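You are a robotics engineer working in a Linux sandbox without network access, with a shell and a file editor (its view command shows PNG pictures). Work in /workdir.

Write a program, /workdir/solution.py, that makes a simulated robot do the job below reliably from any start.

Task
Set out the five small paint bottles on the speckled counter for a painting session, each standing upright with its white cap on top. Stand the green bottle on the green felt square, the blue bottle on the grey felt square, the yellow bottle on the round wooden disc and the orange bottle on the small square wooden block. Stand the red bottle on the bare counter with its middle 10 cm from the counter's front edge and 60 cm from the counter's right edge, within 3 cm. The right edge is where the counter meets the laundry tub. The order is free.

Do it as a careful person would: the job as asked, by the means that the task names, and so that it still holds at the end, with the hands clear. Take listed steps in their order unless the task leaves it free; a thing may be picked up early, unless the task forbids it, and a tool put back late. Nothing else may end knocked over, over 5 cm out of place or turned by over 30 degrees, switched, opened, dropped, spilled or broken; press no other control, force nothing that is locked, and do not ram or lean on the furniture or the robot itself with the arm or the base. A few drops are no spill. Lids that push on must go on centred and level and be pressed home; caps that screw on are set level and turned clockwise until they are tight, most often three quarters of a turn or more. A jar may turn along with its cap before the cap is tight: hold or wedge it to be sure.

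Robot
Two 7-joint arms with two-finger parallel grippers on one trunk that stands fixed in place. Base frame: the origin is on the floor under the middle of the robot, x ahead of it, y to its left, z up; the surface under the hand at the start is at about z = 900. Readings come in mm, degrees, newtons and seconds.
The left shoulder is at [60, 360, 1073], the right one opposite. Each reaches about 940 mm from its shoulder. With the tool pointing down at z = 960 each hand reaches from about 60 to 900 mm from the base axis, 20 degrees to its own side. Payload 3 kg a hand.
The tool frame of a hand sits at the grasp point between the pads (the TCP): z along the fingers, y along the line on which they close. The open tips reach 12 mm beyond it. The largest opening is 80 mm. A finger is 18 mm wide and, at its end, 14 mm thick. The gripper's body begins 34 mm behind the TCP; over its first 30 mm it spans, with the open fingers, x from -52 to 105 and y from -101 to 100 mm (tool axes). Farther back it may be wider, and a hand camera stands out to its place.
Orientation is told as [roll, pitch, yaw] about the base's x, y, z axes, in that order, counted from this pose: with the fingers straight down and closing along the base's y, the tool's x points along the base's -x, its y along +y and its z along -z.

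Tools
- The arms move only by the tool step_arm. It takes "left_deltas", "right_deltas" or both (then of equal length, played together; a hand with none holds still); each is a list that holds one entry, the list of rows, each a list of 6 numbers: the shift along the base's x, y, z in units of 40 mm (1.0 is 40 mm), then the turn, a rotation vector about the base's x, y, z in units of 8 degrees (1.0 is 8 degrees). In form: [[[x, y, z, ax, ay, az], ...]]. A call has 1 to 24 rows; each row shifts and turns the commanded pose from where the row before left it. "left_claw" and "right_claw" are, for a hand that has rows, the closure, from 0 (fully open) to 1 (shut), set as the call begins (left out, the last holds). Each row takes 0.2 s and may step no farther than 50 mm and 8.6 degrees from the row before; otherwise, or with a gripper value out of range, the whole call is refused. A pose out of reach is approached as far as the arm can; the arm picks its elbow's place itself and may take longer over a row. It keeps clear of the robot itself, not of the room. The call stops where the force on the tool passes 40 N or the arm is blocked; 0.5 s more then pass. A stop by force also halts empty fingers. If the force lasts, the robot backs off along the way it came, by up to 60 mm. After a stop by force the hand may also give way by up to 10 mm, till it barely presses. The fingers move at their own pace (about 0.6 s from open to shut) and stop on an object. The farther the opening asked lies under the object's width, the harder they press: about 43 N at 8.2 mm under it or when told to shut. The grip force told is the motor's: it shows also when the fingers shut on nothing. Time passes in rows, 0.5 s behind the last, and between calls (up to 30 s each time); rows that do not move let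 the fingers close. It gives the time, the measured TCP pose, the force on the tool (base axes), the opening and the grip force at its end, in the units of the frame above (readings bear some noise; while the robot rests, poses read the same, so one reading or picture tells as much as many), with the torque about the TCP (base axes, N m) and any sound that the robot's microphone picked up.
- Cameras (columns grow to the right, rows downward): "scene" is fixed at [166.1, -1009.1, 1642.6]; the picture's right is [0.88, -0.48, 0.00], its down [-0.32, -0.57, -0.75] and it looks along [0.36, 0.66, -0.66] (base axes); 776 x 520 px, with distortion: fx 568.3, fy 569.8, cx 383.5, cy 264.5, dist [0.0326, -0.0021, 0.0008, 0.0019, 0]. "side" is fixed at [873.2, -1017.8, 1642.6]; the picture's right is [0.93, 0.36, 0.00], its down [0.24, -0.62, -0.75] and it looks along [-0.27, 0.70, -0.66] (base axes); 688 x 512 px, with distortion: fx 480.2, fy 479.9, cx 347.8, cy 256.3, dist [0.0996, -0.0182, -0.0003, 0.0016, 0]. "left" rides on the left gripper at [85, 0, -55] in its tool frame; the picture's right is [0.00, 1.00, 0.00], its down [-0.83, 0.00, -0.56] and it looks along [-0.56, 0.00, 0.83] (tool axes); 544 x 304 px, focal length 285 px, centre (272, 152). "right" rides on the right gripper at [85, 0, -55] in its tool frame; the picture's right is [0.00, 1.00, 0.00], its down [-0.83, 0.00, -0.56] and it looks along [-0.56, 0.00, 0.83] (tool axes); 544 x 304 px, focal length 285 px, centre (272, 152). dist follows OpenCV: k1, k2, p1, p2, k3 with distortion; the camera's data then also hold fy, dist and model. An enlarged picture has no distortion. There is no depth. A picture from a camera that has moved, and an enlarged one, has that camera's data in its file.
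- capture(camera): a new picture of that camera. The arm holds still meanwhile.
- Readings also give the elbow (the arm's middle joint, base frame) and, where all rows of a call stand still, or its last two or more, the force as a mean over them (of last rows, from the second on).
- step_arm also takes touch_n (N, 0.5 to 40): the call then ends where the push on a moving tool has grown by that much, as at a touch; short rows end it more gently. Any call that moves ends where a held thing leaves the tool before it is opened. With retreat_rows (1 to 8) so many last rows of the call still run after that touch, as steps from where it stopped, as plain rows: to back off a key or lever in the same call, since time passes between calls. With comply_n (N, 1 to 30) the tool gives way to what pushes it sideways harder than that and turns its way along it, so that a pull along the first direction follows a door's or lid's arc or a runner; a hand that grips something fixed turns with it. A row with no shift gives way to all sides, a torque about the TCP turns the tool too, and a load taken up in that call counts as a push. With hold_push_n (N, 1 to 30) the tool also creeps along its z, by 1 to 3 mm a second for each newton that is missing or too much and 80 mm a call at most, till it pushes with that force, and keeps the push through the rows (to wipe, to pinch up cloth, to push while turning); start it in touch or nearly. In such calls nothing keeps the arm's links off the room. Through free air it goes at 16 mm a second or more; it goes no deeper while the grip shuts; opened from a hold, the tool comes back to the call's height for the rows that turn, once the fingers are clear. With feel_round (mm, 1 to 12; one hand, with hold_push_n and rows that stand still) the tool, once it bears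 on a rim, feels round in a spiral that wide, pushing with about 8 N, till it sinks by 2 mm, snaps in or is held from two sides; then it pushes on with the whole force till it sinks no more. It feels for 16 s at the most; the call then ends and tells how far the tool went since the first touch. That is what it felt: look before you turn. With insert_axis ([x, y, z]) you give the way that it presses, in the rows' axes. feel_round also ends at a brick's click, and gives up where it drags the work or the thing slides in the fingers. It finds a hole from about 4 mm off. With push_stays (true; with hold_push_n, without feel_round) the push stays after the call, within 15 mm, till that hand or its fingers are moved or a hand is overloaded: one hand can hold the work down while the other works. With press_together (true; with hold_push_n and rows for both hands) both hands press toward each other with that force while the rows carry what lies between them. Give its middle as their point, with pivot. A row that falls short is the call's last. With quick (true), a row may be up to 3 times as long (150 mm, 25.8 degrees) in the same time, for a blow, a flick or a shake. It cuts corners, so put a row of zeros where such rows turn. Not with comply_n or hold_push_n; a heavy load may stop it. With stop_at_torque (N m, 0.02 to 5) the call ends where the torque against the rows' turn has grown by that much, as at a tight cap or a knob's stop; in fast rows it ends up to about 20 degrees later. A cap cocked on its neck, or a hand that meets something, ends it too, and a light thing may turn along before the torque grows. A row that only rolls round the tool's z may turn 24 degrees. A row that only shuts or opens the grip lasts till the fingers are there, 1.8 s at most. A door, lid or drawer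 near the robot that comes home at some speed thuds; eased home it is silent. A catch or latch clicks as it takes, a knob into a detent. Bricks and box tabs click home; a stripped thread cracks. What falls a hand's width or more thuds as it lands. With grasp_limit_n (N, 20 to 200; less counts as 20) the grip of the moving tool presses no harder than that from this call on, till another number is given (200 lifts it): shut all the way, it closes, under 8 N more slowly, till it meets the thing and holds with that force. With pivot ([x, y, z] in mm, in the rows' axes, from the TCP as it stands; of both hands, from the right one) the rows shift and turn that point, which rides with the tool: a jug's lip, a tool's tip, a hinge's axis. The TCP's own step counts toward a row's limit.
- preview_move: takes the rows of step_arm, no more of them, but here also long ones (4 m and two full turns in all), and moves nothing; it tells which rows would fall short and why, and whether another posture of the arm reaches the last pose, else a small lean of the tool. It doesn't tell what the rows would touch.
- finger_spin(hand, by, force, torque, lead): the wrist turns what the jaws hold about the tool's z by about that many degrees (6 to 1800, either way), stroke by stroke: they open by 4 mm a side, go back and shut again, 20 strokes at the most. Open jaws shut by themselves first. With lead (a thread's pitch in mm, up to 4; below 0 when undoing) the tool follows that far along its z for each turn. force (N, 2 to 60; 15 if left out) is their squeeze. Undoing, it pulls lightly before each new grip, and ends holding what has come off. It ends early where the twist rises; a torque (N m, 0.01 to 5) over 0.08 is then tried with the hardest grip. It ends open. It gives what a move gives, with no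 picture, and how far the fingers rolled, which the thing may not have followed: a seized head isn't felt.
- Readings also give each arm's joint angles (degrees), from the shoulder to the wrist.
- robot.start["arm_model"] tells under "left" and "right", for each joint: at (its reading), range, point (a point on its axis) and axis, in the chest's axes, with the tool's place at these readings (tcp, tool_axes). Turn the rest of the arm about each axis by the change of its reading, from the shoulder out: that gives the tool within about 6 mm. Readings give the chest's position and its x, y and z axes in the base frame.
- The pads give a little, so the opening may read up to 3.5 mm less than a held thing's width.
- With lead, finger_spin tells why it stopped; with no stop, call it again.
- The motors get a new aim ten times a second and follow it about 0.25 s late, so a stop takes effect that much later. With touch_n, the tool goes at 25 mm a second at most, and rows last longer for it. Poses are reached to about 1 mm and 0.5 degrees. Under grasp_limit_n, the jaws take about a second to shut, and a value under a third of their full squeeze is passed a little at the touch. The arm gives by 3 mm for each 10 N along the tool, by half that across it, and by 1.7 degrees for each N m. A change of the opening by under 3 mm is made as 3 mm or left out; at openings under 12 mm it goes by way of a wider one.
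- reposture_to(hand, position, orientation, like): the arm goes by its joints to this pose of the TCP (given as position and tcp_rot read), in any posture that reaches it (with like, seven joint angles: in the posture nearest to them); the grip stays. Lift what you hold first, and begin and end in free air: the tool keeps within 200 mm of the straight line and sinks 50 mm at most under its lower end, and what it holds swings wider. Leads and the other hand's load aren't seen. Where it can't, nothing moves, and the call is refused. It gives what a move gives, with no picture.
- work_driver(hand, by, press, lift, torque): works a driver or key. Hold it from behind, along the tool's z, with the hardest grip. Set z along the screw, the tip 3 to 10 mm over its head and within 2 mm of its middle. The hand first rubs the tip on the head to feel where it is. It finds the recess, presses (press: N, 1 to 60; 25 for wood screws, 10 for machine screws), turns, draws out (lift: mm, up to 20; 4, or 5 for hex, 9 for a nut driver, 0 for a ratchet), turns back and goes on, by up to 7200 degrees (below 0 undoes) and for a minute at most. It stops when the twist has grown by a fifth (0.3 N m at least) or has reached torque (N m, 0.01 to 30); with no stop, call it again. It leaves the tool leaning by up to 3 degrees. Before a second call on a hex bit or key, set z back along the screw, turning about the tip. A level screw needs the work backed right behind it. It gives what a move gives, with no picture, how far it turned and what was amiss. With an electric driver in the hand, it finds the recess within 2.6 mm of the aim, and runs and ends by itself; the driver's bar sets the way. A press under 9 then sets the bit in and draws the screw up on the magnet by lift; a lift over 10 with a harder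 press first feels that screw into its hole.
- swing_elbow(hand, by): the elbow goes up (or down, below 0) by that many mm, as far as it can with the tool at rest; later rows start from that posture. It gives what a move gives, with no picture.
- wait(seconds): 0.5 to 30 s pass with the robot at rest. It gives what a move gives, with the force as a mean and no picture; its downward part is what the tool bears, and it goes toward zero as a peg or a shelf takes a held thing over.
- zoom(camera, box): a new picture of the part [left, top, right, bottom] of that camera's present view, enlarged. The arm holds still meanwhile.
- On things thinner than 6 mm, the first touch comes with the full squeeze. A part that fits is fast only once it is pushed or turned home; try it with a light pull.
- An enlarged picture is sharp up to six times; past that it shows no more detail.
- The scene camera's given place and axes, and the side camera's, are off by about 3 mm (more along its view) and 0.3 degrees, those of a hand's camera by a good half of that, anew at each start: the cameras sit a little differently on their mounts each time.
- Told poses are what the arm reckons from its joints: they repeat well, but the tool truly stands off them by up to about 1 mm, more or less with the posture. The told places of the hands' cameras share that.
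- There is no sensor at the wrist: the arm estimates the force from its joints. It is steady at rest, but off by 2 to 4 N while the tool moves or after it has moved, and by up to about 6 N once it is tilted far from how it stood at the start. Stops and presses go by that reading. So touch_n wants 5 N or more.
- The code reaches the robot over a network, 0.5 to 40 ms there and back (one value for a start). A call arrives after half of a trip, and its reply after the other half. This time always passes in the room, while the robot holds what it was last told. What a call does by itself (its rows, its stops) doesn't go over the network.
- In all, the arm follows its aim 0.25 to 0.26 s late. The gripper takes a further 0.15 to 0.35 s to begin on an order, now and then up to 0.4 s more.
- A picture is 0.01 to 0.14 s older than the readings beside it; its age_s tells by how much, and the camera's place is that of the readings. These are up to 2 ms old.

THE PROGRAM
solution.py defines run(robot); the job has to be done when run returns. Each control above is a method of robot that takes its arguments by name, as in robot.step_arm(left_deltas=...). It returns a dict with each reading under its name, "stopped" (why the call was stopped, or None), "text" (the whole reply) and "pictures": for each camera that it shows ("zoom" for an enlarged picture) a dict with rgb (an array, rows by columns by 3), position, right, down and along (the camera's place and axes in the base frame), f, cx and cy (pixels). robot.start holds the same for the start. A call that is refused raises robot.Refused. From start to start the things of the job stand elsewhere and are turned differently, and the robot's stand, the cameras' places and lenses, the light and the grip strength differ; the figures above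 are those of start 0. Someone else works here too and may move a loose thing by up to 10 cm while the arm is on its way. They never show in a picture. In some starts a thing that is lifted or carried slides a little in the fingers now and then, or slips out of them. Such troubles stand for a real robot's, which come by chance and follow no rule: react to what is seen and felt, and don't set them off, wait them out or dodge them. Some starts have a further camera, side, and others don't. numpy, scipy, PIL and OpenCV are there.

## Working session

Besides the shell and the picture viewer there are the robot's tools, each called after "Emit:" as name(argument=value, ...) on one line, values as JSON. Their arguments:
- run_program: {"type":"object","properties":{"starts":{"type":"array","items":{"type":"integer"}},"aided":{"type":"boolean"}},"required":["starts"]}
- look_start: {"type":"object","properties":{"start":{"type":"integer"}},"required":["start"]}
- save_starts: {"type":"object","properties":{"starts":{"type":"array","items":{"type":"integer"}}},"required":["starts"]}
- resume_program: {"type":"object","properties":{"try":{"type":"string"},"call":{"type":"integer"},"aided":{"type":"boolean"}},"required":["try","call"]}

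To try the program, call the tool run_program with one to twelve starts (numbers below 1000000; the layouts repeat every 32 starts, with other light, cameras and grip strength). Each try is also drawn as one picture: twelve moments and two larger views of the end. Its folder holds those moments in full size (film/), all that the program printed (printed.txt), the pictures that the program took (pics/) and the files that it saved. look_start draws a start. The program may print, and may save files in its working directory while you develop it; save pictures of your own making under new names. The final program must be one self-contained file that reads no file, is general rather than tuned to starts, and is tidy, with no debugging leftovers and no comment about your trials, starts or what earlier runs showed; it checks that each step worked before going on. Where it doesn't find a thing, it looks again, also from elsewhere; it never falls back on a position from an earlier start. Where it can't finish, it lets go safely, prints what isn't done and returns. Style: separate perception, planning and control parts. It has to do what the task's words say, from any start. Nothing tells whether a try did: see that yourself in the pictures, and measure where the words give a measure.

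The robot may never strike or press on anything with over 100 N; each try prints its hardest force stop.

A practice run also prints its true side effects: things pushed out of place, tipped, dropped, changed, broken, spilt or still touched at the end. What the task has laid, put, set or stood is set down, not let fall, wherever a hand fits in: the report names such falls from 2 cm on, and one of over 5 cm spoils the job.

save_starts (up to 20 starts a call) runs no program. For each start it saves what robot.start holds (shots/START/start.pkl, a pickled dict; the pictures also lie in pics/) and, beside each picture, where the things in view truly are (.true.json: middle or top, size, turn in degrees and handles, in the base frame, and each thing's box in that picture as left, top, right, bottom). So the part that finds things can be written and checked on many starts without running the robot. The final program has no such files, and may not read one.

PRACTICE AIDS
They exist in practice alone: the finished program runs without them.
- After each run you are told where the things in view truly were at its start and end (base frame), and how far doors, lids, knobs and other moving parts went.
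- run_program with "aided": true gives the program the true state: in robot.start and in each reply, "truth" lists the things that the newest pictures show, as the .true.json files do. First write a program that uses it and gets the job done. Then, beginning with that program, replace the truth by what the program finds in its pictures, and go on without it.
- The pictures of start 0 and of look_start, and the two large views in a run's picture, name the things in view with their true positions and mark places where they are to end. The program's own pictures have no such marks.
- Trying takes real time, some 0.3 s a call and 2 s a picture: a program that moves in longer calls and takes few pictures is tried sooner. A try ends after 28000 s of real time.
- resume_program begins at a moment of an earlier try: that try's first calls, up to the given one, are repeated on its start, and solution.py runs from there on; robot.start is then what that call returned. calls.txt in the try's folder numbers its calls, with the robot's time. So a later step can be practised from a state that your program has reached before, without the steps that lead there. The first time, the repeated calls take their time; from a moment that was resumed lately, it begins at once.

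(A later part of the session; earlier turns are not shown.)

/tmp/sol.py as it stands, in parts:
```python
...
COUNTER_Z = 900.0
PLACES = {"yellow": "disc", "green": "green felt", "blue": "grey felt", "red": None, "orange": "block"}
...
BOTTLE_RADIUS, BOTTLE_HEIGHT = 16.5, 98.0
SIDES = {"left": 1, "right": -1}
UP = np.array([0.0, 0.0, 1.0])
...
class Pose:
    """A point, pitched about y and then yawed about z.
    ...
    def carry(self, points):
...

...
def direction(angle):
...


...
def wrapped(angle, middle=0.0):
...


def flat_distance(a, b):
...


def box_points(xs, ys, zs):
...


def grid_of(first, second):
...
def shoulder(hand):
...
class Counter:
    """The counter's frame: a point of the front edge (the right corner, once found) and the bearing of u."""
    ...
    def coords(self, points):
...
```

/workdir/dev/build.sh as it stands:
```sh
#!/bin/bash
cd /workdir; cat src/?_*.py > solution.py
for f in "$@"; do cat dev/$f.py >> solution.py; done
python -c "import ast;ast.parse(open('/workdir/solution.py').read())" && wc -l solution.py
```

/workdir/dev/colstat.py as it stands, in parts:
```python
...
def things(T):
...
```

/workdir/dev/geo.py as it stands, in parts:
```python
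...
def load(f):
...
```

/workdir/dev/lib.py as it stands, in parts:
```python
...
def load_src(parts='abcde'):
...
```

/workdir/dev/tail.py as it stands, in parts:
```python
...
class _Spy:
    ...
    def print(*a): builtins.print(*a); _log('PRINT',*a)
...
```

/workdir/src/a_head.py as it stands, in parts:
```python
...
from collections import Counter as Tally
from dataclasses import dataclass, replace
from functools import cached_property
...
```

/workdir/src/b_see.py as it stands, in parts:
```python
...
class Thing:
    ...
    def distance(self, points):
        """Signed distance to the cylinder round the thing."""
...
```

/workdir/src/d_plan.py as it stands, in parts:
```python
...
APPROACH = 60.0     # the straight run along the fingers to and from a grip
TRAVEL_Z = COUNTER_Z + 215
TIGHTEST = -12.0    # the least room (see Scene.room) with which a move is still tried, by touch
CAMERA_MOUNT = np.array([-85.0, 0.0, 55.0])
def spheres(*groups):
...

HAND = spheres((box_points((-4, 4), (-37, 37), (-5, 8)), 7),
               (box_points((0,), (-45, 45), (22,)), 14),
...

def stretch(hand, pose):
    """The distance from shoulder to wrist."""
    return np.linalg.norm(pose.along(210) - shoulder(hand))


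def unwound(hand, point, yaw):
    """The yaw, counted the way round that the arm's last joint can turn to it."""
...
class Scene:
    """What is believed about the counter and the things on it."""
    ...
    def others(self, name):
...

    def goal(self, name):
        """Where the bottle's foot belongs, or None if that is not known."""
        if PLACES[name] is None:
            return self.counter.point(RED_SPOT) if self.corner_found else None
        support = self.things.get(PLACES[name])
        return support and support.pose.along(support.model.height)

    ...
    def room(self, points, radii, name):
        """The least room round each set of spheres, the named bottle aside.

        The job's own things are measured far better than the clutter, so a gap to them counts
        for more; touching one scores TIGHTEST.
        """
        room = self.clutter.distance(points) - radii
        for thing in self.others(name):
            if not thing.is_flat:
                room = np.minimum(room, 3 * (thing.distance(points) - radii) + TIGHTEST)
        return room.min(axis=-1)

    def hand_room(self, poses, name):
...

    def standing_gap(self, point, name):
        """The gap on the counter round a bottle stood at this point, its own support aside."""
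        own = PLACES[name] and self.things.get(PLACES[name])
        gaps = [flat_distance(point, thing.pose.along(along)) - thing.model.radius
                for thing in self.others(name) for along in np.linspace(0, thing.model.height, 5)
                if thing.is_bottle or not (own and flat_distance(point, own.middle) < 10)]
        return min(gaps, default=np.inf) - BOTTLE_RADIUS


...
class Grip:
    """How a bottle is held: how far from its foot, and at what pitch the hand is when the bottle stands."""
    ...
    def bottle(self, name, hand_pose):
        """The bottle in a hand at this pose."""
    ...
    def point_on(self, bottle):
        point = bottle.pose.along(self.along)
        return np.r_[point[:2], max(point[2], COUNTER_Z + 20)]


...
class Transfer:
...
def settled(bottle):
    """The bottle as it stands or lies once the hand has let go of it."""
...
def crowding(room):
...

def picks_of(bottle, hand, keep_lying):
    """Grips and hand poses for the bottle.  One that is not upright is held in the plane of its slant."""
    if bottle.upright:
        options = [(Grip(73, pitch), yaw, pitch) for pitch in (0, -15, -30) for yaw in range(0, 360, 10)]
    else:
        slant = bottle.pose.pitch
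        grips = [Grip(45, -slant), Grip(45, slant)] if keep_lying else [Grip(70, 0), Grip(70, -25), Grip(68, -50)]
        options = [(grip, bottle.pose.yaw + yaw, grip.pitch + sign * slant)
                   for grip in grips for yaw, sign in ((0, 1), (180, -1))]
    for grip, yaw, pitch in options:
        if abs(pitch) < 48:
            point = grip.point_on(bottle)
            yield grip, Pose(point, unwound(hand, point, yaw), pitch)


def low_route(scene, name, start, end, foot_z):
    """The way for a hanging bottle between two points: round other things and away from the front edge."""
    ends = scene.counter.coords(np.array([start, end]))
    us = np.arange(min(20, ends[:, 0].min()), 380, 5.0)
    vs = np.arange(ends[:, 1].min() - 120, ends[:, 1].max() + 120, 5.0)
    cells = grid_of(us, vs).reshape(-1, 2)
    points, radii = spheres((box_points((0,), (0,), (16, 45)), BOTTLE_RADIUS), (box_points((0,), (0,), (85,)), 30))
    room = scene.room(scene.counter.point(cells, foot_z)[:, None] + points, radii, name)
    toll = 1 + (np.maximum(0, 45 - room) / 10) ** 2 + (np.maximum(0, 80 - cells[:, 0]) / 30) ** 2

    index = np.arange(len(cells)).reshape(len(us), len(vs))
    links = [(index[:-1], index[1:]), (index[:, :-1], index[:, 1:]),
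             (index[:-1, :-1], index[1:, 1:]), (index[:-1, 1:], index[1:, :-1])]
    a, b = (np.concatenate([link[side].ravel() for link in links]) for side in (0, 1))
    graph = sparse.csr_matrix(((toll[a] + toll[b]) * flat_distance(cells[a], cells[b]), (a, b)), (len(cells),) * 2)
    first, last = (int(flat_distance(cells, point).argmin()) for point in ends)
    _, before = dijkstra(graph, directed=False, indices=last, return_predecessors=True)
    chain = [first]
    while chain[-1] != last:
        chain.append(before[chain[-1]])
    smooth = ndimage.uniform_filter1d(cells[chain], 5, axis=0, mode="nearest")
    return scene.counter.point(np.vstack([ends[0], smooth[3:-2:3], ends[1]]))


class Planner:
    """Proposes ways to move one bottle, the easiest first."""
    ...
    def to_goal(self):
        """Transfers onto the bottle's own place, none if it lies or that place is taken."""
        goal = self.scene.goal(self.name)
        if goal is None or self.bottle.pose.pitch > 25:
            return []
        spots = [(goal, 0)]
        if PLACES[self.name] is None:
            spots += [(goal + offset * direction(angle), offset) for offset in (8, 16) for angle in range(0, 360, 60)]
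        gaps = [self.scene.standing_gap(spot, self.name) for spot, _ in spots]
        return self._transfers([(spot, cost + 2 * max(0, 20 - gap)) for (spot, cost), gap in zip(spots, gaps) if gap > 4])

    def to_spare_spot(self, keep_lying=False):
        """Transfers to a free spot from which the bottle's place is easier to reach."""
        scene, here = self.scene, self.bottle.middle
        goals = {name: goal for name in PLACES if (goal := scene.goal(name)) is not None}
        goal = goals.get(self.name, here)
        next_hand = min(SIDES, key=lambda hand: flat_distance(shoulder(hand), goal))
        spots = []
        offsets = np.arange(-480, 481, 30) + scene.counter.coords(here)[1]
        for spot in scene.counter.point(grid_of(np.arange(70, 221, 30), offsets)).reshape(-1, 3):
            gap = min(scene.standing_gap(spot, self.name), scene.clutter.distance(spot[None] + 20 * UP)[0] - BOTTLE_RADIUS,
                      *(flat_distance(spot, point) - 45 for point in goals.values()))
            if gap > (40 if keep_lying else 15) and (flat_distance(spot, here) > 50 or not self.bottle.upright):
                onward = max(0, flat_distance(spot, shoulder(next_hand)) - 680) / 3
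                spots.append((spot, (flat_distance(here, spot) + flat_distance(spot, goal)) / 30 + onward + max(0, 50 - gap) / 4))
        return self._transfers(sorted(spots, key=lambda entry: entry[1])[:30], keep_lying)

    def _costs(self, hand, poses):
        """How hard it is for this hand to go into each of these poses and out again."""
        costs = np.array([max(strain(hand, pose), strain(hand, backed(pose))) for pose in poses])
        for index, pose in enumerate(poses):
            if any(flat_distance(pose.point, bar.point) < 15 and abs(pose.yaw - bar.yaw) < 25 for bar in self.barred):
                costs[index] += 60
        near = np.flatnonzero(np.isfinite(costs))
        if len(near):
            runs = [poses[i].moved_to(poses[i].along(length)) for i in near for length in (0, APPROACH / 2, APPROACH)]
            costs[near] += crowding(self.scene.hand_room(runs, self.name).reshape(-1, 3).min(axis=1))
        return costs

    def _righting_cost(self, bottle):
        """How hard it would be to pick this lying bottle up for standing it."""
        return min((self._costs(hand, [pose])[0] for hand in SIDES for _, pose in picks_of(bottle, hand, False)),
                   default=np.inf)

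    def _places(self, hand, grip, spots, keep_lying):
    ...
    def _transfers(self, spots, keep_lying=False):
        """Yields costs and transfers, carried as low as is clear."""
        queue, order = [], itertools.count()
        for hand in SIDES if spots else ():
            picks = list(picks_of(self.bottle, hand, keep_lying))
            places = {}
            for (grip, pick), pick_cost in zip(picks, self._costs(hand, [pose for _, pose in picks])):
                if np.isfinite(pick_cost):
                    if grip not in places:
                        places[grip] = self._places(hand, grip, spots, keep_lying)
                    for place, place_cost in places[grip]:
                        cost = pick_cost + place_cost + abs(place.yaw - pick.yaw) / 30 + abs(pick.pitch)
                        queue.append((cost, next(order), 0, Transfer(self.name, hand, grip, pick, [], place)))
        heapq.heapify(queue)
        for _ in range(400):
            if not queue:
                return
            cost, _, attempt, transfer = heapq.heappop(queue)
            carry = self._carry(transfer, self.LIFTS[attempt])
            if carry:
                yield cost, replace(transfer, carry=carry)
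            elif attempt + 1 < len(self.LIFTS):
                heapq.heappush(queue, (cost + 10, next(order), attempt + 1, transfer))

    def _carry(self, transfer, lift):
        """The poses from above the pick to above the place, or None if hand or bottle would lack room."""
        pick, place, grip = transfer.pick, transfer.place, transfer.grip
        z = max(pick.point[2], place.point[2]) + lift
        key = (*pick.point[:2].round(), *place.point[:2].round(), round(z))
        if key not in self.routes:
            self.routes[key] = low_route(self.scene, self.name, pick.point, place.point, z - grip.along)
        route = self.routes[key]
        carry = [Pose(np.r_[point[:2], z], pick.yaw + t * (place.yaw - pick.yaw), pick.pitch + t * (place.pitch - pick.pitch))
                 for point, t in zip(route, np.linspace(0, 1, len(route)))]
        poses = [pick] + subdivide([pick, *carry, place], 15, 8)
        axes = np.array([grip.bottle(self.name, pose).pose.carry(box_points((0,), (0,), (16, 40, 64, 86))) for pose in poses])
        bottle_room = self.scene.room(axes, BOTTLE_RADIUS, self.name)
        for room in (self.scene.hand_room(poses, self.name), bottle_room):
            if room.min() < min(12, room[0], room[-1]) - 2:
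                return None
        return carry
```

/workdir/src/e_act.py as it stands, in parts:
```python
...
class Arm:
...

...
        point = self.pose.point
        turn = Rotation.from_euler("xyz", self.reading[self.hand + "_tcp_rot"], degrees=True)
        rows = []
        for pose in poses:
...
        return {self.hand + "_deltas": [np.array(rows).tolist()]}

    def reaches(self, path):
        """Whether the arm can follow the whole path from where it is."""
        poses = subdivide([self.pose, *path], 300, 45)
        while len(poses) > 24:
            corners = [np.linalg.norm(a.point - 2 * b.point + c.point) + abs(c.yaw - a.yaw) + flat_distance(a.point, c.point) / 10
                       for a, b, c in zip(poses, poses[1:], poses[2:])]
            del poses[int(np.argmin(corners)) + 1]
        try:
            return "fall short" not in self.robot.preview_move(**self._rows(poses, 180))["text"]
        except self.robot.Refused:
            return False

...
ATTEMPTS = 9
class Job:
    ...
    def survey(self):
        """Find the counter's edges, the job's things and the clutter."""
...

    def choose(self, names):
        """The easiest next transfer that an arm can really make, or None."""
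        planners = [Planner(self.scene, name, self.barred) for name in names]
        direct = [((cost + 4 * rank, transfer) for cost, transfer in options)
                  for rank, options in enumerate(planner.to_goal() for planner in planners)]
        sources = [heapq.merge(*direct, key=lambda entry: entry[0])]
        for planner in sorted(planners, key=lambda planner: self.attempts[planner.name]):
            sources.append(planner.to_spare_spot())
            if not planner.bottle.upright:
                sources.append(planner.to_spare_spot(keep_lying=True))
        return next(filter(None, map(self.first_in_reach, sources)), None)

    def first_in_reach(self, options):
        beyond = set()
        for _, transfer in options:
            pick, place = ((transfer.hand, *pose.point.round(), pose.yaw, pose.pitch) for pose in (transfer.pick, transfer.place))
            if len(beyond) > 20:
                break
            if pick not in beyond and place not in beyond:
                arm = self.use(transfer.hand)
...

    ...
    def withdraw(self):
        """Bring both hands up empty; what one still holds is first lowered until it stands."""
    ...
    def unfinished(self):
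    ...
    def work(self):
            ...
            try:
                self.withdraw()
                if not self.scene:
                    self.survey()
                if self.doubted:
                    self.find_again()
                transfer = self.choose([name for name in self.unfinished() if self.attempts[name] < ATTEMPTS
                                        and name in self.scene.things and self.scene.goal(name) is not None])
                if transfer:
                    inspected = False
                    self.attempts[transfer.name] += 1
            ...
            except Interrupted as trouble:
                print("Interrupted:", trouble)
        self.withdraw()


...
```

```bash
cd /workdir && ls runs | tail -5 && python - <<'E'
p='src/e_act.py'; s=open(p).read()
old=s[s.index('    def _rows(self, poses):'):s.index('    def reaches(self, path):')]
new='''    def _rows(self, poses, most_turn=8.4):
        """The rows that lead through the poses; a turn too great for one row is made up in the next."""
        point = self.pose.point
        turn = Rotation.from_euler("xyz", self.reading[self.hand + "_tcp_rot"], degrees=True)
        rows = []
        for pose in poses:
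            twist = (Rotation.from_matrix(pose.matrix) * turn.inv()).as_rotvec(degrees=True)
            twist *= most_turn / max(np.linalg.norm(twist), most_turn)
            rows.append([*((pose.point - point) / 40), *(twist / 8)])
            point, turn = pose.point, Rotation.from_rotvec(twist, degrees=True) * turn
        return {self.hand + "_deltas": [np.array(rows).tolist()]}

'''
s=s.replace(old,new)
s=s.replace('self.robot.preview_move(**self._rows(poses))','self.robot.preview_move(**self._rows(poses, 180))')
s=s.replace('''            try:
                if not self.scene:
                    self.survey()''','''            try:
                self.withdraw()
                if not self.scene:
                    self.survey()''')
s=s.replace('''                print("Interrupted:", trouble)
                self.withdraw()
''','''                print("Interrupted:", trouble)
        self.withdraw()
''')
open(p,'w').write(s)
E
grep -n "withdraw" src/e_act.py; dev/build.sh tail sc_topple
```

```text
009_start7
010_start10
010_start22
010_start8
010_start9
345:    def withdraw(self):
363:                self.withdraw()
382:        self.withdraw()
1403 solution.py
```

```bash
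cd /workdir && python - <<'E'
p='src/e_act.py'; s=open(p).read()
s=s.replace('''                self.withdraw()
                if not self.scene:''','''                if not self.scene:''')
s=s.replace('''                print("Interrupted:", trouble)
        self.withdraw()
''','''                print("Interrupted:", trouble)
                with suppress(Interrupted):
                    self.withdraw()
        self.withdraw()
''')
open(p,'w').write(s)
p='src/a_head.py'; s=open(p).read()
s=s.replace("from dataclasses import","from contextlib import suppress\nfrom dataclasses import")
open(p,'w').write(s)
E
dev/build.sh tail sc_topple
```

```text
1405 solution.py
```

Emit:
run_program(starts=[9,10,22], aided=true)

```text
start 9: the program ran to its end; ended at 412 s after 292 calls; force stops 0; side effects: none; picture: runs/011_start9/film.png
truly, at the start (base frame, mm): paint bottle middle [538.0, 205.0, 949.0], turned 86.0 degrees; felt patch middle [703.0, 358.0, 903.0], turned -72.0 degrees; paint bottle middle [670.0, 230.0, 949.0], turned 0.0 degrees; felt patch middle [566.0, 323.0, 903.0], turned 33.0 degrees; paint bottle middle [545.0, -182.0, 949.0], turned 54.0 degrees; wooden blank middle [525.0, -307.0, 904.0], turned -24.0 degrees; paint bottle middle [634.0, -176.0, 949.0], turned 112.0 degrees; printing block middle [526.0, 116.0, 912.0], turned 154.0 degrees; paint bottle middle [589.0, 33.0, 949.0], turned 21.0 degrees; dye counter top top [600.0, -110.0, 900.0], turned -90.0 degrees; magnifier light middle [562.0, 456.0, 969.0], turned -90.0 degrees; magnifier light switch middle [562.0, 462.0, 920.0], turned to -10.0 degrees (shut -10.0, open 10.0); spare battery middle [680.0, 440.0, 925.0], turned 0.0 degrees; batik wax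 pot dial middle [752.0, 290.0, 932.0], turned to 0.0 degrees (shut 0.0, open 140.0); flat battery middle [680.0, 480.0, 925.0], turned 0.0 degrees; hot plate dial middle [657.0, -320.0, 939.0], turned to 0.0 degrees (shut 0.0, open 160.0)
truly, at the end (base frame, mm): paint bottle middle [706.0, 357.0, 955.0], turned 152.0 degrees; felt patch middle [703.0, 358.0, 903.0], turned -72.0 degrees; paint bottle middle [567.0, 325.0, 955.0], turned 40.0 degrees; felt patch middle [566.0, 323.0, 903.0], turned 33.0 degrees; paint bottle middle [529.0, -307.0, 957.0], turned 98.0 degrees; wooden blank middle [526.0, -306.0, 904.0], turned -24.0 degrees; paint bottle middle [529.0, 115.0, 973.0], turned 112.0 degrees; printing block middle [526.0, 116.0, 912.0], turned 154.0 degrees; paint bottle middle [582.0, -129.0, 949.0], turned 11.0 degrees; dye counter top top [600.0, -110.0, 900.0], turned -90.0 degrees; magnifier light middle [562.0, 456.0, 969.0], turned -90.0 degrees; magnifier light switch middle [562.0, 462.0, 920.0], turned to -10.0 degrees (shut -10.0, open 10.0); spare battery middle [680.0, 440.0, 925.0], turned 0.0 degrees; flat battery middle [680.0, 480.0, 925.0], turned 0.0 degrees; batik wax pot dial middle [752.0, 290.0, 932.0], turned to 0.0 degrees (shut 0.0, open 140.0); dye jug middle [570.0, -470.0, 972.0], turned -90.0 degrees
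truly, parts that move: magnifier light switch turns from -10 (shut) to 10 (open) degrees: -10 at the start, -10 to -10 on the way, -10 at the end; batik wax pot dial turns from 0 (shut) to 140 (open) degrees: 0 at the start, 0 to 0 on the way, 0 at the end; hot plate dial turns from 0 (shut) to 160 (open) degrees: 0 at the start, 0 to 0 on the way, 0 at the end; ultrasonic cleaner start key slides from 0 (shut) to 3 (open) mm: -0 at the start, -0 to -0 on the way, -0 at the end; ultrasonic cleaner lid turns from 0 (shut) to 95 (open) degrees: -0 at the start, -0 to -0 on the way, -0 at the end; wool wash bottle pump slides from 0 (shut) to 16 (open) mm: -0 at the start, -0 to -0 on the way, -0 at the end; kettle switch turns from 0 (shut) to 14 (open) degrees: 0 at the start, 0 to 0 on the way, 0 at the end; kettle lid turns from 0 (shut) to 82 (open) degrees: -0 at the start, -0 to -0 on the way, -0 at the end
Interrupted: staged drop
Interrupted: staged drop
All five bottles stand on their places.
calls 292 shots 70 clock 411.8 cpu 45

start 10: the program ran to its end; ended at 330 s after 248 calls; force stops 0; side effects: paint tipped; paint was dropped, not set down; paint bottle was let fall 7 cm into its place; picture: runs/011_start10/film.png
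truly, at the start (base frame, mm): paint bottle middle [550.0, 222.0, 949.0], turned -49.0 degrees; felt patch middle [649.0, 347.0, 903.0], turned 175.0 degrees; paint bottle middle [661.0, 221.0, 949.0], turned -155.0 degrees; felt patch middle [540.0, 319.0, 903.0], turned -16.0 degrees; paint bottle middle [562.0, -214.0, 949.0], turned -93.0 degrees; wooden blank middle [581.0, -305.0, 904.0], turned -91.0 degrees; paint bottle middle [620.0, -190.0, 949.0], turned 0.0 degrees; printing block middle [668.0, -33.0, 912.0], turned 85.0 degrees; paint bottle middle [597.0, 64.0, 949.0], turned -117.0 degrees; dye counter top top [600.0, -110.0, 900.0], turned -90.0 degrees; batik wax pot dial middle [752.0, 290.0, 932.0], turned to 0.0 degrees (shut 0.0, open 140.0); magnifier light middle [562.0, 456.0, 969.0], turned -90.0 degrees; spare battery middle [680.0, 440.0, 925.0], turned 0.0 degrees; magnifier light switch middle [562.0, 462.0, 920.0], turned to -10.0 degrees (shut -10.0, open 10.0); hot plate dial middle [657.0, -320.0, 939.0], turned to 0.0 degrees (shut 0.0, open 160.0); flat battery middle [680.0, 480.0, 925.0], turned 0.0 degrees
truly, at the end (base frame, mm): paint bottle middle [648.0, 346.0, 955.0], turned 1.0 degrees; felt patch middle [649.0, 347.0, 903.0], turned 175.0 degrees; paint bottle middle [537.0, 323.0, 955.0], turned -51.0 degrees; felt patch middle [540.0, 319.0, 903.0], turned -16.0 degrees; paint bottle middle [581.0, -306.0, 957.0], turned -113.0 degrees; wooden blank middle [581.0, -305.0, 904.0], turned -91.0 degrees; paint bottle middle [672.0, -33.0, 973.0], turned -1.0 degrees; printing block middle [668.0, -33.0, 912.0], turned 85.0 degrees; paint bottle middle [621.0, -92.0, 916.0], turned -99.0 degrees; dye counter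 top top [600.0, -110.0, 900.0], turned -90.0 degrees; magnifier light middle [562.0, 456.0, 969.0], turned -90.0 degrees; magnifier light switch middle [562.0, 462.0, 920.0], turned to -10.0 degrees (shut -10.0, open 10.0); spare battery middle [680.0, 440.0, 925.0], turned 0.0 degrees; flat battery middle [680.0, 480.0, 925.0], turned 0.0 degrees; batik wax pot dial middle [752.0, 290.0, 932.0], turned to 0.0 degrees (shut 0.0, open 140.0); batik wax pot middle [835.0, 290.0, 955.0], turned -90.0 degrees
truly, parts that move: batik wax pot dial turns from 0 (shut) to 140 (open) degrees: 0 at the start, 0 to 0 on the way, 0 at the end; magnifier light switch turns from -10 (shut) to 10 (open) degrees: -10 at the start, -10 to -10 on the way, -10 at the end; hot plate dial turns from 0 (shut) to 160 (open) degrees: 0 at the start, 0 to 0 on the way, 0 at the end; ultrasonic cleaner start key slides from 0 (shut) to 3 (open) mm: -0 at the start, -0 to -0 on the way, -0 at the end; ultrasonic cleaner lid turns from 0 (shut) to 95 (open) degrees: -0 at the start, -0 to -0 on the way, -0 at the end; wool wash bottle pump slides from 0 (shut) to 16 (open) mm: -0 at the start, -0 to -0 on the way, -0 at the end; kettle switch turns from 0 (shut) to 14 (open) degrees: 0 at the start, 0 to 0 on the way, 0 at the end; kettle lid turns from 0 (shut) to 82 (open) degrees: -0 at the start, -0 to -0 on the way, -0 at the end
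Interrupted: staged drop
Interrupted: staged drop
Interrupted: stopped in row 6 (right hand): the held thing left the tool; the commanded pose is now the measured one
Not done: the red bottle is not known to stand on its place.
calls 248 shots 58 clock 330.2 cpu 44

start 22: the program ran to its end; ended at 292 s after 218 calls; force stops 0; side effects: paint tipped; paint was dropped, not set down; picture: runs/011_start22/film.png
truly, at the start (base frame, mm): paint bottle middle [472.0, -258.0, 949.0], turned 172.0 degrees; felt patch middle [665.0, -268.0, 903.0], turned 93.0 degrees; paint bottle middle [588.0, -334.0, 949.0], turned 130.0 degrees; felt patch middle [580.0, -198.0, 903.0], turned -45.0 degrees; paint bottle middle [198.0, -551.0, 949.0], turned -45.0 degrees; wooden blank middle [155.0, -648.0, 904.0], turned 102.0 degrees; paint bottle middle [269.0, -608.0, 949.0], turned -45.0 degrees; printing block middle [533.0, -452.0, 912.0], turned -123.0 degrees; paint bottle middle [419.0, -381.0, 949.0], turned 144.0 degrees; dye counter top top [311.0, -537.0, 900.0], turned -135.0 degrees; ultrasonic cleaner start key middle [505.0, -561.0, 942.0], slid to -0.0 (shut 0.0, open 3.0); ultrasonic cleaner lid middle [601.0, -586.0, 999.0], turned to -0.0 degrees (shut 0.0, open 95.0); magnifier light switch middle [688.0, -105.0, 920.0], turned to -10.0 degrees (shut -10.0, open 10.0); magnifier light middle [685.0, -111.0, 969.0], turned -135.0 degrees; ultrasonic cleaner middle [592.0, -578.0, 948.0], turned -135.0 degrees; dye pot middle [347.0, -799.0, 1035.0], turned -135.0 degrees
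truly, at the end (base frame, mm): paint bottle middle [607.0, -241.0, 919.0], turned 143.0 degrees; felt patch middle [665.0, -268.0, 903.0], turned 93.0 degrees; paint bottle middle [579.0, -200.0, 955.0], turned 129.0 degrees; felt patch middle [580.0, -198.0, 903.0], turned -45.0 degrees; paint bottle middle [154.0, -648.0, 957.0], turned 155.0 degrees; wooden blank middle [155.0, -648.0, 904.0], turned 102.0 degrees; paint bottle middle [532.0, -451.0, 973.0], turned -45.0 degrees; printing block middle [533.0, -452.0, 912.0], turned -123.0 degrees; paint bottle middle [281.0, -539.0, 949.0], turned 159.0 degrees; dye counter top top [311.0, -537.0, 900.0], turned -135.0 degrees; magnifier light middle [685.0, -111.0, 969.0], turned -135.0 degrees; magnifier light switch middle [688.0, -105.0, 920.0], turned to -10.0 degrees (shut -10.0, open 10.0); spare battery middle [757.0, -205.0, 925.0], turned -45.0 degrees; batik wax pot dial middle [702.0, -362.0, 932.0], turned to 0.0 degrees (shut 0.0, open 140.0); flat battery middle [785.0, -176.0, 925.0], turned -45.0 degrees; batik wax pot middle [760.0, -420.0, 955.0], turned -135.0 degrees
truly, parts that move: ultrasonic cleaner start key slides from 0 (shut) to 3 (open) mm: -0 at the start, -0 to -0 on the way, -0 at the end; ultrasonic cleaner lid turns from 0 (shut) to 95 (open) degrees: -0 at the start, -0 to -0 on the way, -0 at the end; magnifier light switch turns from -10 (shut) to 10 (open) degrees: -10 at the start, -10 to -10 on the way, -10 at the end; batik wax pot dial turns from 0 (shut) to 140 (open) degrees: 0 at the start, 0 to 0 on the way, 0 at the end; label printer print key slides from 0 (shut) to 3 (open) mm: -0 at the start, -0 to -0 on the way, -0 at the end; hot plate dial turns from 0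 (shut) to 160 (open) degrees: 0 at the start, 0 to 0 on the way, 0 at the end; wool wash bottle pump slides from 0 (shut) to 16 (open) mm: -0 at the start, -0 to -0 on the way, -0 at the end; kettle switch turns from 0 (shut) to 14 (open) degrees: 0 at the start, 0 to 0 on the way, 0 at the end
Interrupted: staged drop
Interrupted: staged drop
Not done: the green bottle is not known to stand on its place.
calls 218 shots 53 clock 292.4 cpu 39
```

```bash
cd /workdir && cat > dev/lg.sh <<'E'
#!/bin/bash
# short log: only bottles that are not upright are listed
grep -v "^   #" /workdir/runs/$1/log.txt | python -c "
import sys,re
for l in sys.stdin:
    l=l.rstrip()
    if l.split(' ')[0] in('SURVEY','FOUND','INSPECTED'):
        n=len(re.findall(r',z\d+,',l)); l=l.split(' green felt')[0][:30]+' n=%d '%n+' '.join(x for x in re.findall(r'\w+\([^()]*,z[^()]*\)',l) if not x.endswith(',p0)'))
    print(l.replace('array','').replace('Grip(along=','G(').replace(' pitch=','')[:170])"
E
chmod +x dev/lg.sh; for r in 011_start9 011_start10 011_start22; do echo == $r; dev/lg.sh $r; done; grep -B12 -A1 "left the tool; the" runs/011_start10/log.txt | cut -c1-170 | head -16
```

```text
== 011_start9
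SURVEY cpu 26 Counter(origin=a n=9 
CHOSE cpu 1.4 ('green', 'left', G(73,0), '[534 204 973 y10 p0]', '[696 356 979 y10 p0]', 'z1024', ([87., 25.]))
STAGED drop green
PRINT Interrupted: staged drop
FIND_AGAIN {'green'}
FOUND cpu 3 n=9 green(141,963,z916,y289,p90)
CHOSE cpu 1.3 ('yellow', 'right', G(73,0), '[544 -182 973 y-30 p0]', '[524 -306 981 y-30 p0]', 'z1026', ([39., 26.]))
STAGED drop yellow
PRINT Interrupted: staged drop
FIND_AGAIN {'yellow'}
FOUND cpu 2 n=9 green(141,963,z916,y289,p90) yellow(102,440,z916,y312,p90)
CHOSE cpu 1.3 ('red', 'right', G(73,0), '[586 32 973 y-20 p0]', '[578 -127 973 y-30 p0]', 'z1018', ([90., 30.]))
CHOSE cpu 0.8 ('blue', 'left', G(73,0), '[665 228 973 y50 p0]', '[562 322 979 y90 p0]', 'z1024', ([30., 22.]))
CHOSE cpu 0.6 ('orange', 'right', G(73,0), '[632 -177 973 y-10 p0]', '[523 116 997 y-10 p0]', 'z1042', ([ 10., 165.]))
CHOSE cpu 1.1 ('yellow', 'right', G(45,np.float64(90.0)), '[578 -284 920 y132 p0]', '[548 -47 920 y-20 p0]', 'z1055', ([-10.,  16.]))
CHOSE cpu 0.6 ('green', 'left', G(68,-50), '[624 218 920 y-71 p40]', '[667 206 968 y-20 p-50]', 'z1013', ([ 5., 38.]))
CHOSE cpu 0.3 ('green', 'left', G(73,0), '[668 206 973 y10 p0]', '[696 356 979 y10 p0]', 'z1024', ([35., 25.]))
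CHOSE cpu 0.4 ('yellow', 'right', G(68,-50), '[527 -39 920 y160 p40]', '[548 -45 968 y0 p-50]', 'z1013', ([36., 73.]))
CHOSE cpu 0.2 ('yellow', 'right', G(73,0), '[548 -45 973 y-30 p0]', '[524 -306 981 y-30 p0]', 'z1026', ([40., 26.]))
CHOSE cpu 0.0 None
INSPECTED set() n=9 
CHOSE cpu 0.0 None
PRINT All five bottles stand on their places.
PRINT calls 292 shots 70 clock 411.8 cpu 45
== 011_start10
SURVEY cpu 27 Counter(origin=a n=9 
CHOSE cpu 1.3 ('blue', 'left', G(73,0), '[660 221 973 y40 p0]', '[540 320 979 y40 p0]', 'z1024', ([31., 23.]))
STAGED drop blue
PRINT Interrupted: staged drop
FIND_AGAIN {'blue'}
FOUND cpu 2 n=9 blue(113,985,z916,y274,p90)
CHOSE cpu 1.3 ('red', 'right', G(73,0), '[598 63 973 y100 p0]', '[581 -135 973 y110 p0]', 'z1018', ([47., 24.]))
STAGED drop red
PRINT Interrupted: staged drop
FIND_AGAIN {'red'}
FOUND cpu 3 n=9 blue(113,985,z916,y274,p90) red(143,642,z916,y-9,p90)
CHOSE cpu 0.8 ('orange', 'right', G(73,0), '[621 -191 973 y0 p0]', '[668 -34 997 y0 p0]', 'z1042', ([17., 41.]))
PRINT Interrupted: stopped in row 6 (right hand): the held thing left the tool; the commanded pose is now the measured one
FIND_AGAIN {'orange'}
FOUND cpu 2 n=9 blue(113,985,z916,y274,p90) red(143,642,z916,y-9,p90)
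CHOSE cpu 0.9 ('orange', 'right', G(73,0), '[621 -191 973 y0 p0]', '[668 -34 997 y0 p0]', 'z1042', ([17., 41.]))
CHOSE cpu 0.7 ('yellow', 'right', G(73,0), '[563 -215 973 y-40 p0]', '[583 -306 981 y-60 p0]', 'z1026', ([35., 21.]))
CHOSE cpu 0.5 ('green', 'left', G(73,-15), '[549 223 973 y40 p-15]', '[648 348 979 y90 p-15]', 'z1024', ([87., 20.]))
CHOSE cpu 0.5 ('blue', 'left', G(68,-50), '[594 231 920 y-85 p40]', '[610 220 968 y-20 p-50]', 'z1013', ([40., 33.]))
CHOSE cpu 0.3 ('blue', 'left', G(73,0), '[614 221 973 y40 p0]', '[540 320 979 y40 p0]', 'z1024', ([54., 23.]))
CHOSE cpu 0.2 None
INSPECTED set() n=9 red(140,643,z916,y-9,p90)
CHOSE cpu 0.1 None
PRINT Not done: the red bottle is not known to stand on its place.
PRINT calls 248 shots 58 clock 330.2 cpu 44
== 011_start22
SURVEY cpu 24 Counter(origin=a n=9 
CHOSE cpu 1.0 ('blue', 'right', G(73,0), '[587 -335 973 y20 p0]', '[579 -198 979 y20 p0]', 'z1024', ([33., 24.]))
CHOSE cpu 0.8 ('orange', 'right', G(73,0), '[269 -609 973 y-40 p0]', '[534 -455 997 y-40 p0]', 'z1042', ([19., 26.]))
CHOSE cpu 0.6 ('red', 'right', G(73,0), '[419 -382 973 y-20 p0]', '[282 -538 973 y-20 p0]', 'z1018', ([55., 35.]))
STAGED drop red
PRINT Interrupted: staged drop
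FIND_AGAIN {'red'}
FOUND cpu 3 n=9 red(101,647,z916,y46,p90)
CHOSE cpu 0.5 ('green', 'right', G(73,0), '[471 -259 973 y70 p0]', '[666 -269 979 y80 p0]', 'z1024', ([119.,  26.]))
STAGED drop green
PRINT Interrupted: staged drop
FIND_AGAIN {'green'}
FOUND cpu 3 n=9 red(101,647,z916,y46,p90) green(122,1038,z916,y51,p90)
CHOSE cpu 0.5 ('yellow', 'right', G(73,-15), '[197 -553 973 y60 p-15]', '[154 -650 981 y-100 p-15]', 'z1026', ([39., 36.]))
CHOSE cpu 0.4 ('red', 'right', G(68,-50), '[329 -492 920 y46 p40]', '[358 -462 968 y60 p-50]', 'z1013', ([57., 37.]))
CHOSE cpu 0.6 ('red', 'right', G(73,0), '[358 -462 973 y-30 p0]', '[282 -538 973 y-30 p0]', 'z1018', ([58., 43.]))
CHOSE cpu 0.2 None
INSPECTED set() n=9 green(122,1039,z916,y51,p90)
CHOSE cpu 0.2 None
PRINT Not done: the green bottle is not known to stand on its place.
PRINT calls 218 shots 53 clock 292.4 cpu 39
   #108 shot 24 right
   #110 t144 right 5 rows  -> [552.7, -15.3, 1169.0] [-0.1, 12.1, 0.2] w 60.3 F [0.4, -0.3, 0.3]  
   #111 shot 25 right
FOUND cpu 3 green felt(168,1083,z900,y-6,p0) grey felt(60,1056,z900,y-17,p0) disc(101,429,z900,y0,p0) block(187,701,z900,y-4,p0) yellow(82,520,z900,y0,p0) green(69,958,z9
CHOSE cpu 0.8 ('orange', 'right', Grip(along=73, pitch=0), '[621 -191 973 y0 p0]', '[668 -34 997 y0 p0]', 'z1042', array([17., 41.]))
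   #113 t149 right 6 rows  -> [622.2, -191.2, 1126.1] [0.1, 0.3, -0.3] w 60.3 F [0.3, 1.0, -0.1]  
   #114 shot 26 right
   #115 t150 right 4 rows  -> [621.3, -190.5, 1034.0] [0.2, -0.1, 0.0] w 60.3 F [1.9, 0.2, 0.4]  
   #116 shot 27 right
   #117 t151 right 1 rows  -> [621.1, -190.5, 1032.7] [0.1, -0.1, 0.0] w 60.3 F [1.5, 0.7, 0.7]  
   #118 t154 right 12 rows {'touch_n': 8} -> [620.8, -189.8, 972.5] [-0.3, -0.3, 0.0] w 60.3 F [0.2, 0.9, 1.2]  
   #119 t155 right 1 rows {'right_claw': 1.0} -> [620.7, -189.8, 972.7] [-0.4, 0.0, 0.0] w 30.3 F [1.0, 0.6, 0.3]  
   #121 t158 right 6 rows  -> [620.6, -190.9, 1033.7] [0.0, 0.2, 0.0] w 0.0 F [0.3, 1.2, 0.2] stopped in row 6 (right hand): the held thing left the tool; the commanded p
PRINT Interrupted: stopped in row 6 (right hand): the held thing left the tool; the commanded pose is now the measured one
   #123 t161 right 5 rows  -> [620.3, -190.9, 1127.0] [0.0, 0.2, 0.0] w 0.0 F [1.8, 0.6, -0.8]  
```

```bash
cd /workdir && python - <<'E'
p='src/d_plan.py'; s=open(p).read()

# hand model split in fingers and body
old=s[s.index('HAND = spheres('):s.index('def stretch(')]
new='''FINGERS = [(box_points((-4, 4), (-37, 37), (-5, 8)), 7), (box_points((0,), (-45, 45), (22,)), 14)]
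HOUSING = [(box_points((-24, 0, 24), np.linspace(-93, 93, 13), (42, 70, 95)), 8),
           (box_points((44,), (-30, 0, 30), (42, 70, 95)), 8),
           (box_points((-45, -65, -85, -98), (-15, 15), (46, 70)), 9),
           (box_points((0,), (0,), (150, 200, 250)), 62)]
HAND = spheres(*FINGERS, *HOUSING)


'''
s=s.replace(old,new)
s=s.replace('''    def goal(self, name):
        """Where''','''    def without(self, names):
        return replace(self, things={name: thing for name, thing in self.things.items() if name not in names})

    def goal(self, name):
        """Where''')
s=s.replace("for more; touching one scores TIGHTEST.","for more; 3 mm from one scores TIGHTEST.")
s=s.replace("3 * (thing.distance(points) - radii) + TIGHTEST)","3 * (thing.distance(points) - radii - 3) + TIGHTEST)")
s=s.replace('''    def standing_gap(self''','''    def bottle_room(self, bottles):
        axes = np.array([bottle.pose.carry(box_points((0,), (0,), (16, 40, 64, 86))) for bottle in bottles])
        return self.room(axes, BOTTLE_RADIUS, bottles[0].name)

    def standing_gap(self''')
s=s.replace('''        return np.r_[point[:2], max(point[2], COUNTER_Z + 20)]
''','''        return np.r_[point[:2], max(point[2], COUNTER_Z + LOWEST_GRIP)]

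    def fits(self, name):
        """Whether the bottle so held is clear of the gripper's housing."""
        points, radii = spheres(*HOUSING)
        return (self.bottle(name, Pose(np.zeros(3))).distance(points) > radii).all()
''')
s=s.replace('''TRAVEL_Z = COUNTER_Z + 215
''','''LOWEST_GRIP = 20.0  # above the counter, to keep the fingertips off it
TRAVEL_Z = COUNTER_Z + 215
''')
old=s[s.index('def picks_of('):s.index('def low_route(')]
new='''def picks_of(bottle, hand, keep_lying):
    """Grips and hand poses for the bottle.  One that is not upright is held in the plane of its slant.

    If it is only to be laid elsewhere, it may also be taken anywhere along its body, and askew.
    """
    if bottle.upright:
        options = [(Grip(73, pitch), yaw, pitch) for pitch in (0, -15, -30) for yaw in range(0, 360, 10)]
    else:
        alongs, skews = ((22, 45, 68), (0, -SKEW, SKEW)) if keep_lying else ((58, 68), (0,))
        options = [(Grip(along, pitch - side * bottle.pose.pitch), bottle.pose.yaw + 90 - 90 * side + skew, pitch)
                   for along, skew, pitch, side in itertools.product(alongs, skews, range(-40, 41, 20), (1, -1))]
    for grip, yaw, pitch in options:
        if (abs(grip.pitch) > 56) == keep_lying and grip.fits(bottle.name):
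            point = grip.point_on(bottle)
            yield grip, Pose(point, unwound(hand, point, yaw), pitch)


'''
s=s.replace(old,new)
s=s.replace('''LOWEST_GRIP = 20.0''','''SKEW = 28           # the most by which the open fingers can be turned against a lying bottle
LOWEST_GRIP = 20.0''')

old=s[s.index('    def to_spare_spot('):s.index('    def _costs(')]
new='''    def to_spare_spot(self, keep_lying=False):
        """Transfers to a free spot, out of the way, from which the bottle's place is easier to reach."""
        scene, here = self.scene, self.bottle.middle
        goals = {name: goal for name in PLACES if (goal := scene.goal(name)) is not None}
        goal = goals.get(self.name, here)
        shunned = [(point, 45) for point in goals.values()]
        shunned += [(thing.middle, 130) for thing in scene.others(self.name) if not thing.upright]
        next_hand = min(SIDES, key=lambda hand: flat_distance(shoulder(hand), goal))
        spots = []
        offsets = np.arange(-480, 481, 30) + scene.counter.coords(here)[1]
        for spot in scene.counter.point(grid_of(np.arange(70, 221, 30), offsets)).reshape(-1, 3):
            gap = min(scene.standing_gap(spot, self.name), scene.clutter.distance(spot[None] + 20 * UP)[0] - BOTTLE_RADIUS,
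                      *(flat_distance(spot, point) - radius for point, radius in shunned))
            if gap > 15 and (flat_distance(spot, here) > 50 or not self.bottle.upright):
                onward = max(0, flat_distance(spot, shoulder(next_hand)) - 680) / 3
                spots.append((spot, (flat_distance(here, spot) + flat_distance(spot, goal)) / 30 + onward + max(0, 50 - gap) / 4))
        yield from self._transfers(sorted(spots, key=lambda entry: entry[1])[:30], keep_lying)

    def blockers(self):
        """The fewest standing bottles without which this fallen one would be much easier to pick up."""
        def cost(group):
            planner = Planner(self.scene.without(group), self.name, self.barred)
            return min(planner._pick_cost(self.bottle, keep_lying) for keep_lying in (False, True))

        near = [thing.name for thing in self.scene.others(self.name)
                if thing.is_bottle and thing.upright and flat_distance(thing.middle, self.bottle.middle) < 200]
        for count in range(1, len(near) + 1):
            group = min(itertools.combinations(near, count), key=cost)
            if cost(group) + 15 < cost(()):
                return group
        return ()

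'''
s=s.replace(old,new)

old=s[s.index('    def _righting_cost('):s.index('        heapq.heapify(queue)')]
new='''    def _picks(self, bottle, hand, keep_lying):
        """The costs, grips and poses with which this hand can pick the bottle up, the cheapest first."""
        picks = list(picks_of(bottle, hand, keep_lying))
        costs = self._costs(hand, [pose for _, pose in picks])
        for index, (grip, pose) in enumerate(picks):
            if not bottle.upright and abs(wrapped(2 * (pose.yaw - bottle.pose.yaw))) > SKEW:
                costs[index] += 30 + crowding(self.scene.bottle_room([grip.bottle(self.name, pose)]))[0]
        return [(costs[index], *picks[index]) for index in np.argsort(costs) if np.isfinite(costs[index])]

    def _pick_cost(self, bottle, keep_lying):
        return min((entry[0] for hand in SIDES for entry in self._picks(bottle, hand, keep_lying)), default=np.inf)

    def _places(self, hand, grip, spots, keep_lying):
        """The cheapest hand poses that put the bottle down on the spots, with their costs."""
        height, pitch = (LOWEST_GRIP, grip.pitch - 90 * np.sign(grip.pitch)) if keep_lying else (grip.along, grip.pitch)
        options = [(Pose(spot + height * UP, unwound(hand, spot, yaw), pitch), cost)
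                   for spot, cost in spots for yaw in range(0, 360, 10 if len(spots) < 15 else 20)]
        costs = self._costs(hand, [pose for pose, _ in options]) + [cost for _, cost in options]
        for index in np.flatnonzero(np.isfinite(costs)) if keep_lying else ():
            laid = settled(grip.bottle(self.name, options[index][0]))
            brink = max(0, 70 - self.scene.counter.coords(laid.middle)[0])
            costs[index] += crowding(self.scene.bottle_room([laid]))[0] + brink + self._pick_cost(laid, False)
        return [(options[i][0], costs[i]) for i in np.argsort(costs)[:40] if np.isfinite(costs[i])]

    def _transfers(self, spots, keep_lying=False):
        """Yields costs and transfers, carried as low as is clear."""
        queue, order = [], itertools.count()
        for hand in SIDES if spots else ():
            places = {}
            for pick_cost, grip, pick in self._picks(self.bottle, hand, keep_lying)[:3 if keep_lying else None]:
                if grip not in places:
                    places[grip] = self._places(hand, grip, spots, keep_lying)
                for place, place_cost in places[grip]:
                    cost = pick_cost + place_cost + abs(place.yaw - pick.yaw) / 30 + abs(pick.pitch)
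                    queue.append((cost, next(order), 0, Transfer(self.name, hand, grip, pick, [], place)))
'''
s=s.replace(old,new)
old=s[s.index('        axes = np.array([grip.bottle(self.name, pose).pose'):s.index('            if room.min() < min(12')]
new='''        bottles = [grip.bottle(self.name, pose) for pose in poses]
        for room in (self.scene.hand_room(poses, self.name), self.scene.bottle_room(bottles)):
'''
s=s.replace(old,new)

s+='''def proposals(scene, names, movable, barred):
    """Yields lists of transfers to try for the named bottles, in order of preference.

    Fallen bottles come first, with whatever bottles hem them in; then the direct moves; then
    moves by way of a spare spot, for a place that is taken or beyond the same hand.
    """
    planners = [Planner(scene, name, barred) for name in names]
    for planner in planners:
        if not planner.bottle.upright:
            yield planner.to_spare_spot()
            yield from (Planner(scene, name, barred).to_spare_spot() for name in planner.blockers() if name in movable)
            yield planner.to_spare_spot(keep_lying=True)
    yield heapq.merge(*(planner.to_goal() for planner in planners), key=lambda entry: entry[0])
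    yield from (planner.to_spare_spot() for planner in planners if planner.bottle.upright)


'''
s=s.replace("        return carry\n\n\ndef proposals","        return carry\n\n\ndef proposals")
s=s.replace('''        """Transfers onto the bottle's own place, none if it lies or that place is taken."""
        goal = self.scene.goal(self.name)
        if goal is None or self.bottle.pose.pitch > 25:''','''        """Transfers onto the bottle's own place, none if it has fallen or that place is taken."""
        goal = self.scene.goal(self.name)
        if goal is None or not self.bottle.upright:''')
open(p,'w').write(s)

p='src/e_act.py'; s=open(p).read()
old=s[s.index('    def choose(self, names):'):s.index('    def first_in_reach')]
new='''    def choose(self):
        """The best next transfer that an arm can really make, or None."""
        names = [name for name in sorted(self.unfinished(), key=self.attempts.__getitem__)
                 if self.attempts[name] < ATTEMPTS and name in self.scene.things and self.scene.goal(name) is not None]
        movable = [name for name in PLACES if self.attempts[name] < ATTEMPTS / 2]
        return next(filter(None, map(self.first_in_reach, proposals(self.scene, names, movable, self.barred))), None)

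'''
s=s.replace(old,new)
old=s[s.index("                transfer = self.choose(["):s.index("                if transfer:\n")]
s=s.replace(old,"                transfer = self.choose()\n")
open(p,'w').write(s)
E
tail -22 src/d_plan.py | head -8
cat > dev/t_fall.py <<'E'
"""offline: how often is a fallen bottle within the planner's means"""
import sys,time; sys.path.insert(0,'/workdir/dev')
from lib import *
from scipy import ndimage
from collections import Counter
S=load_src('abcd'); exec(sys.argv[2] if len(sys.argv)>2 else '')
def scene_of(run):
    d=pickle.load(open(f'/workdir/runs/{run}/scene.pkl','rb')); c=S.Counter(d['origin'],d['heading'])
    class C(S.Clutter):
        def _heights(s,*a): return d['heights']
    return S.Scene(c,C([],c,[]),{k:S.Thing(k,S.Pose(*p)) for k,p in d['things'].items()},True)
if __name__=='__main__':
  rng=np.random.default_rng(1); res=Counter(); bad=[]
  for run in [d.split('/')[-1] for d in sorted(glob.glob('/workdir/runs/009*')+glob.glob('/workdir/runs/011*'))]:
    base=scene_of(run)
    for _ in range(int(sys.argv[1])):
        sc=base.without([]); name=str(rng.choice(list(S.PLACES)))
        for k in S.PLACES:
            if k!=name and rng.random()<.5: sc.things[k]=S.Thing(k,S.Pose(sc.goal(k)))
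        R=S.low_route(sc,name,sc.things[name].middle,sc.goal(name),950)
        for _ in range(100):
            p=R[rng.integers(len(R))]; y=rng.uniform(0,360); t=S.Thing(name,S.Pose(p+16.5*S.UP+S.direction(y)*rng.uniform(0,25)+S.direction(y+90)*rng.normal(0,12),y,90))
            ax=t.pose.carry(S.box_points((0,),(0,),(10,50,90)))
            if min(o.distance(ax).min() for o in sc.others(name) if not o.is_flat)>16 and sc.clutter.distance(ax).min()>10 and sc.counter.coords(t.middle)[0]>15: break
        else: continue
        sc.things[name]=t; P=S.Planner(sc,name,[]); a,b=P._pick_cost(t,False),P._pick_cost(t,True); g=P.blockers()
        k='stand' if a<np.inf else 'blockers' if g else 'lay' if b<np.inf else 'none'
        res[k]+=1
        if k=='none': bad.append((name,*sc.counter.coords(t.middle).round(),round((y-sc.counter.heading)%360)))
  print(res); print([tuple(x if isinstance(x,str) else int(x) for x in b) for b in bad[:14]])
E
python dev/t_fall.py 25; python dev/t_fall.py 25 "S.SKEW=0" | head -1
```

```text
        for room in (self.scene.hand_room(poses, self.name), self.scene.bottle_room(bottles)):
            if room.min() < min(12, room[0], room[-1]) - 2:
                return None
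        return carry


def proposals(scene, names, movable, barred):
    """Yields lists of transfers to try for the named bottles, in order of preference.
Counter({'lay': 105, 'blockers': 81, 'stand': 79, 'none': 10})
[('green', 101, 911, 355), ('red', 172, 613, 22), ('red', 60, 724, 148), ('yellow', 149, 480, 63), ('orange', 163, 503, 283), ('orange', 177, 600, 43), ('orange', 179, 602, 47), ('yellow', 134, 526, 78), ('orange', 197, 631, 12), ('orange', 151, 492, 281)]
Counter({'lay': 98, 'stand': 79, 'blockers': 74, 'none': 24})
```

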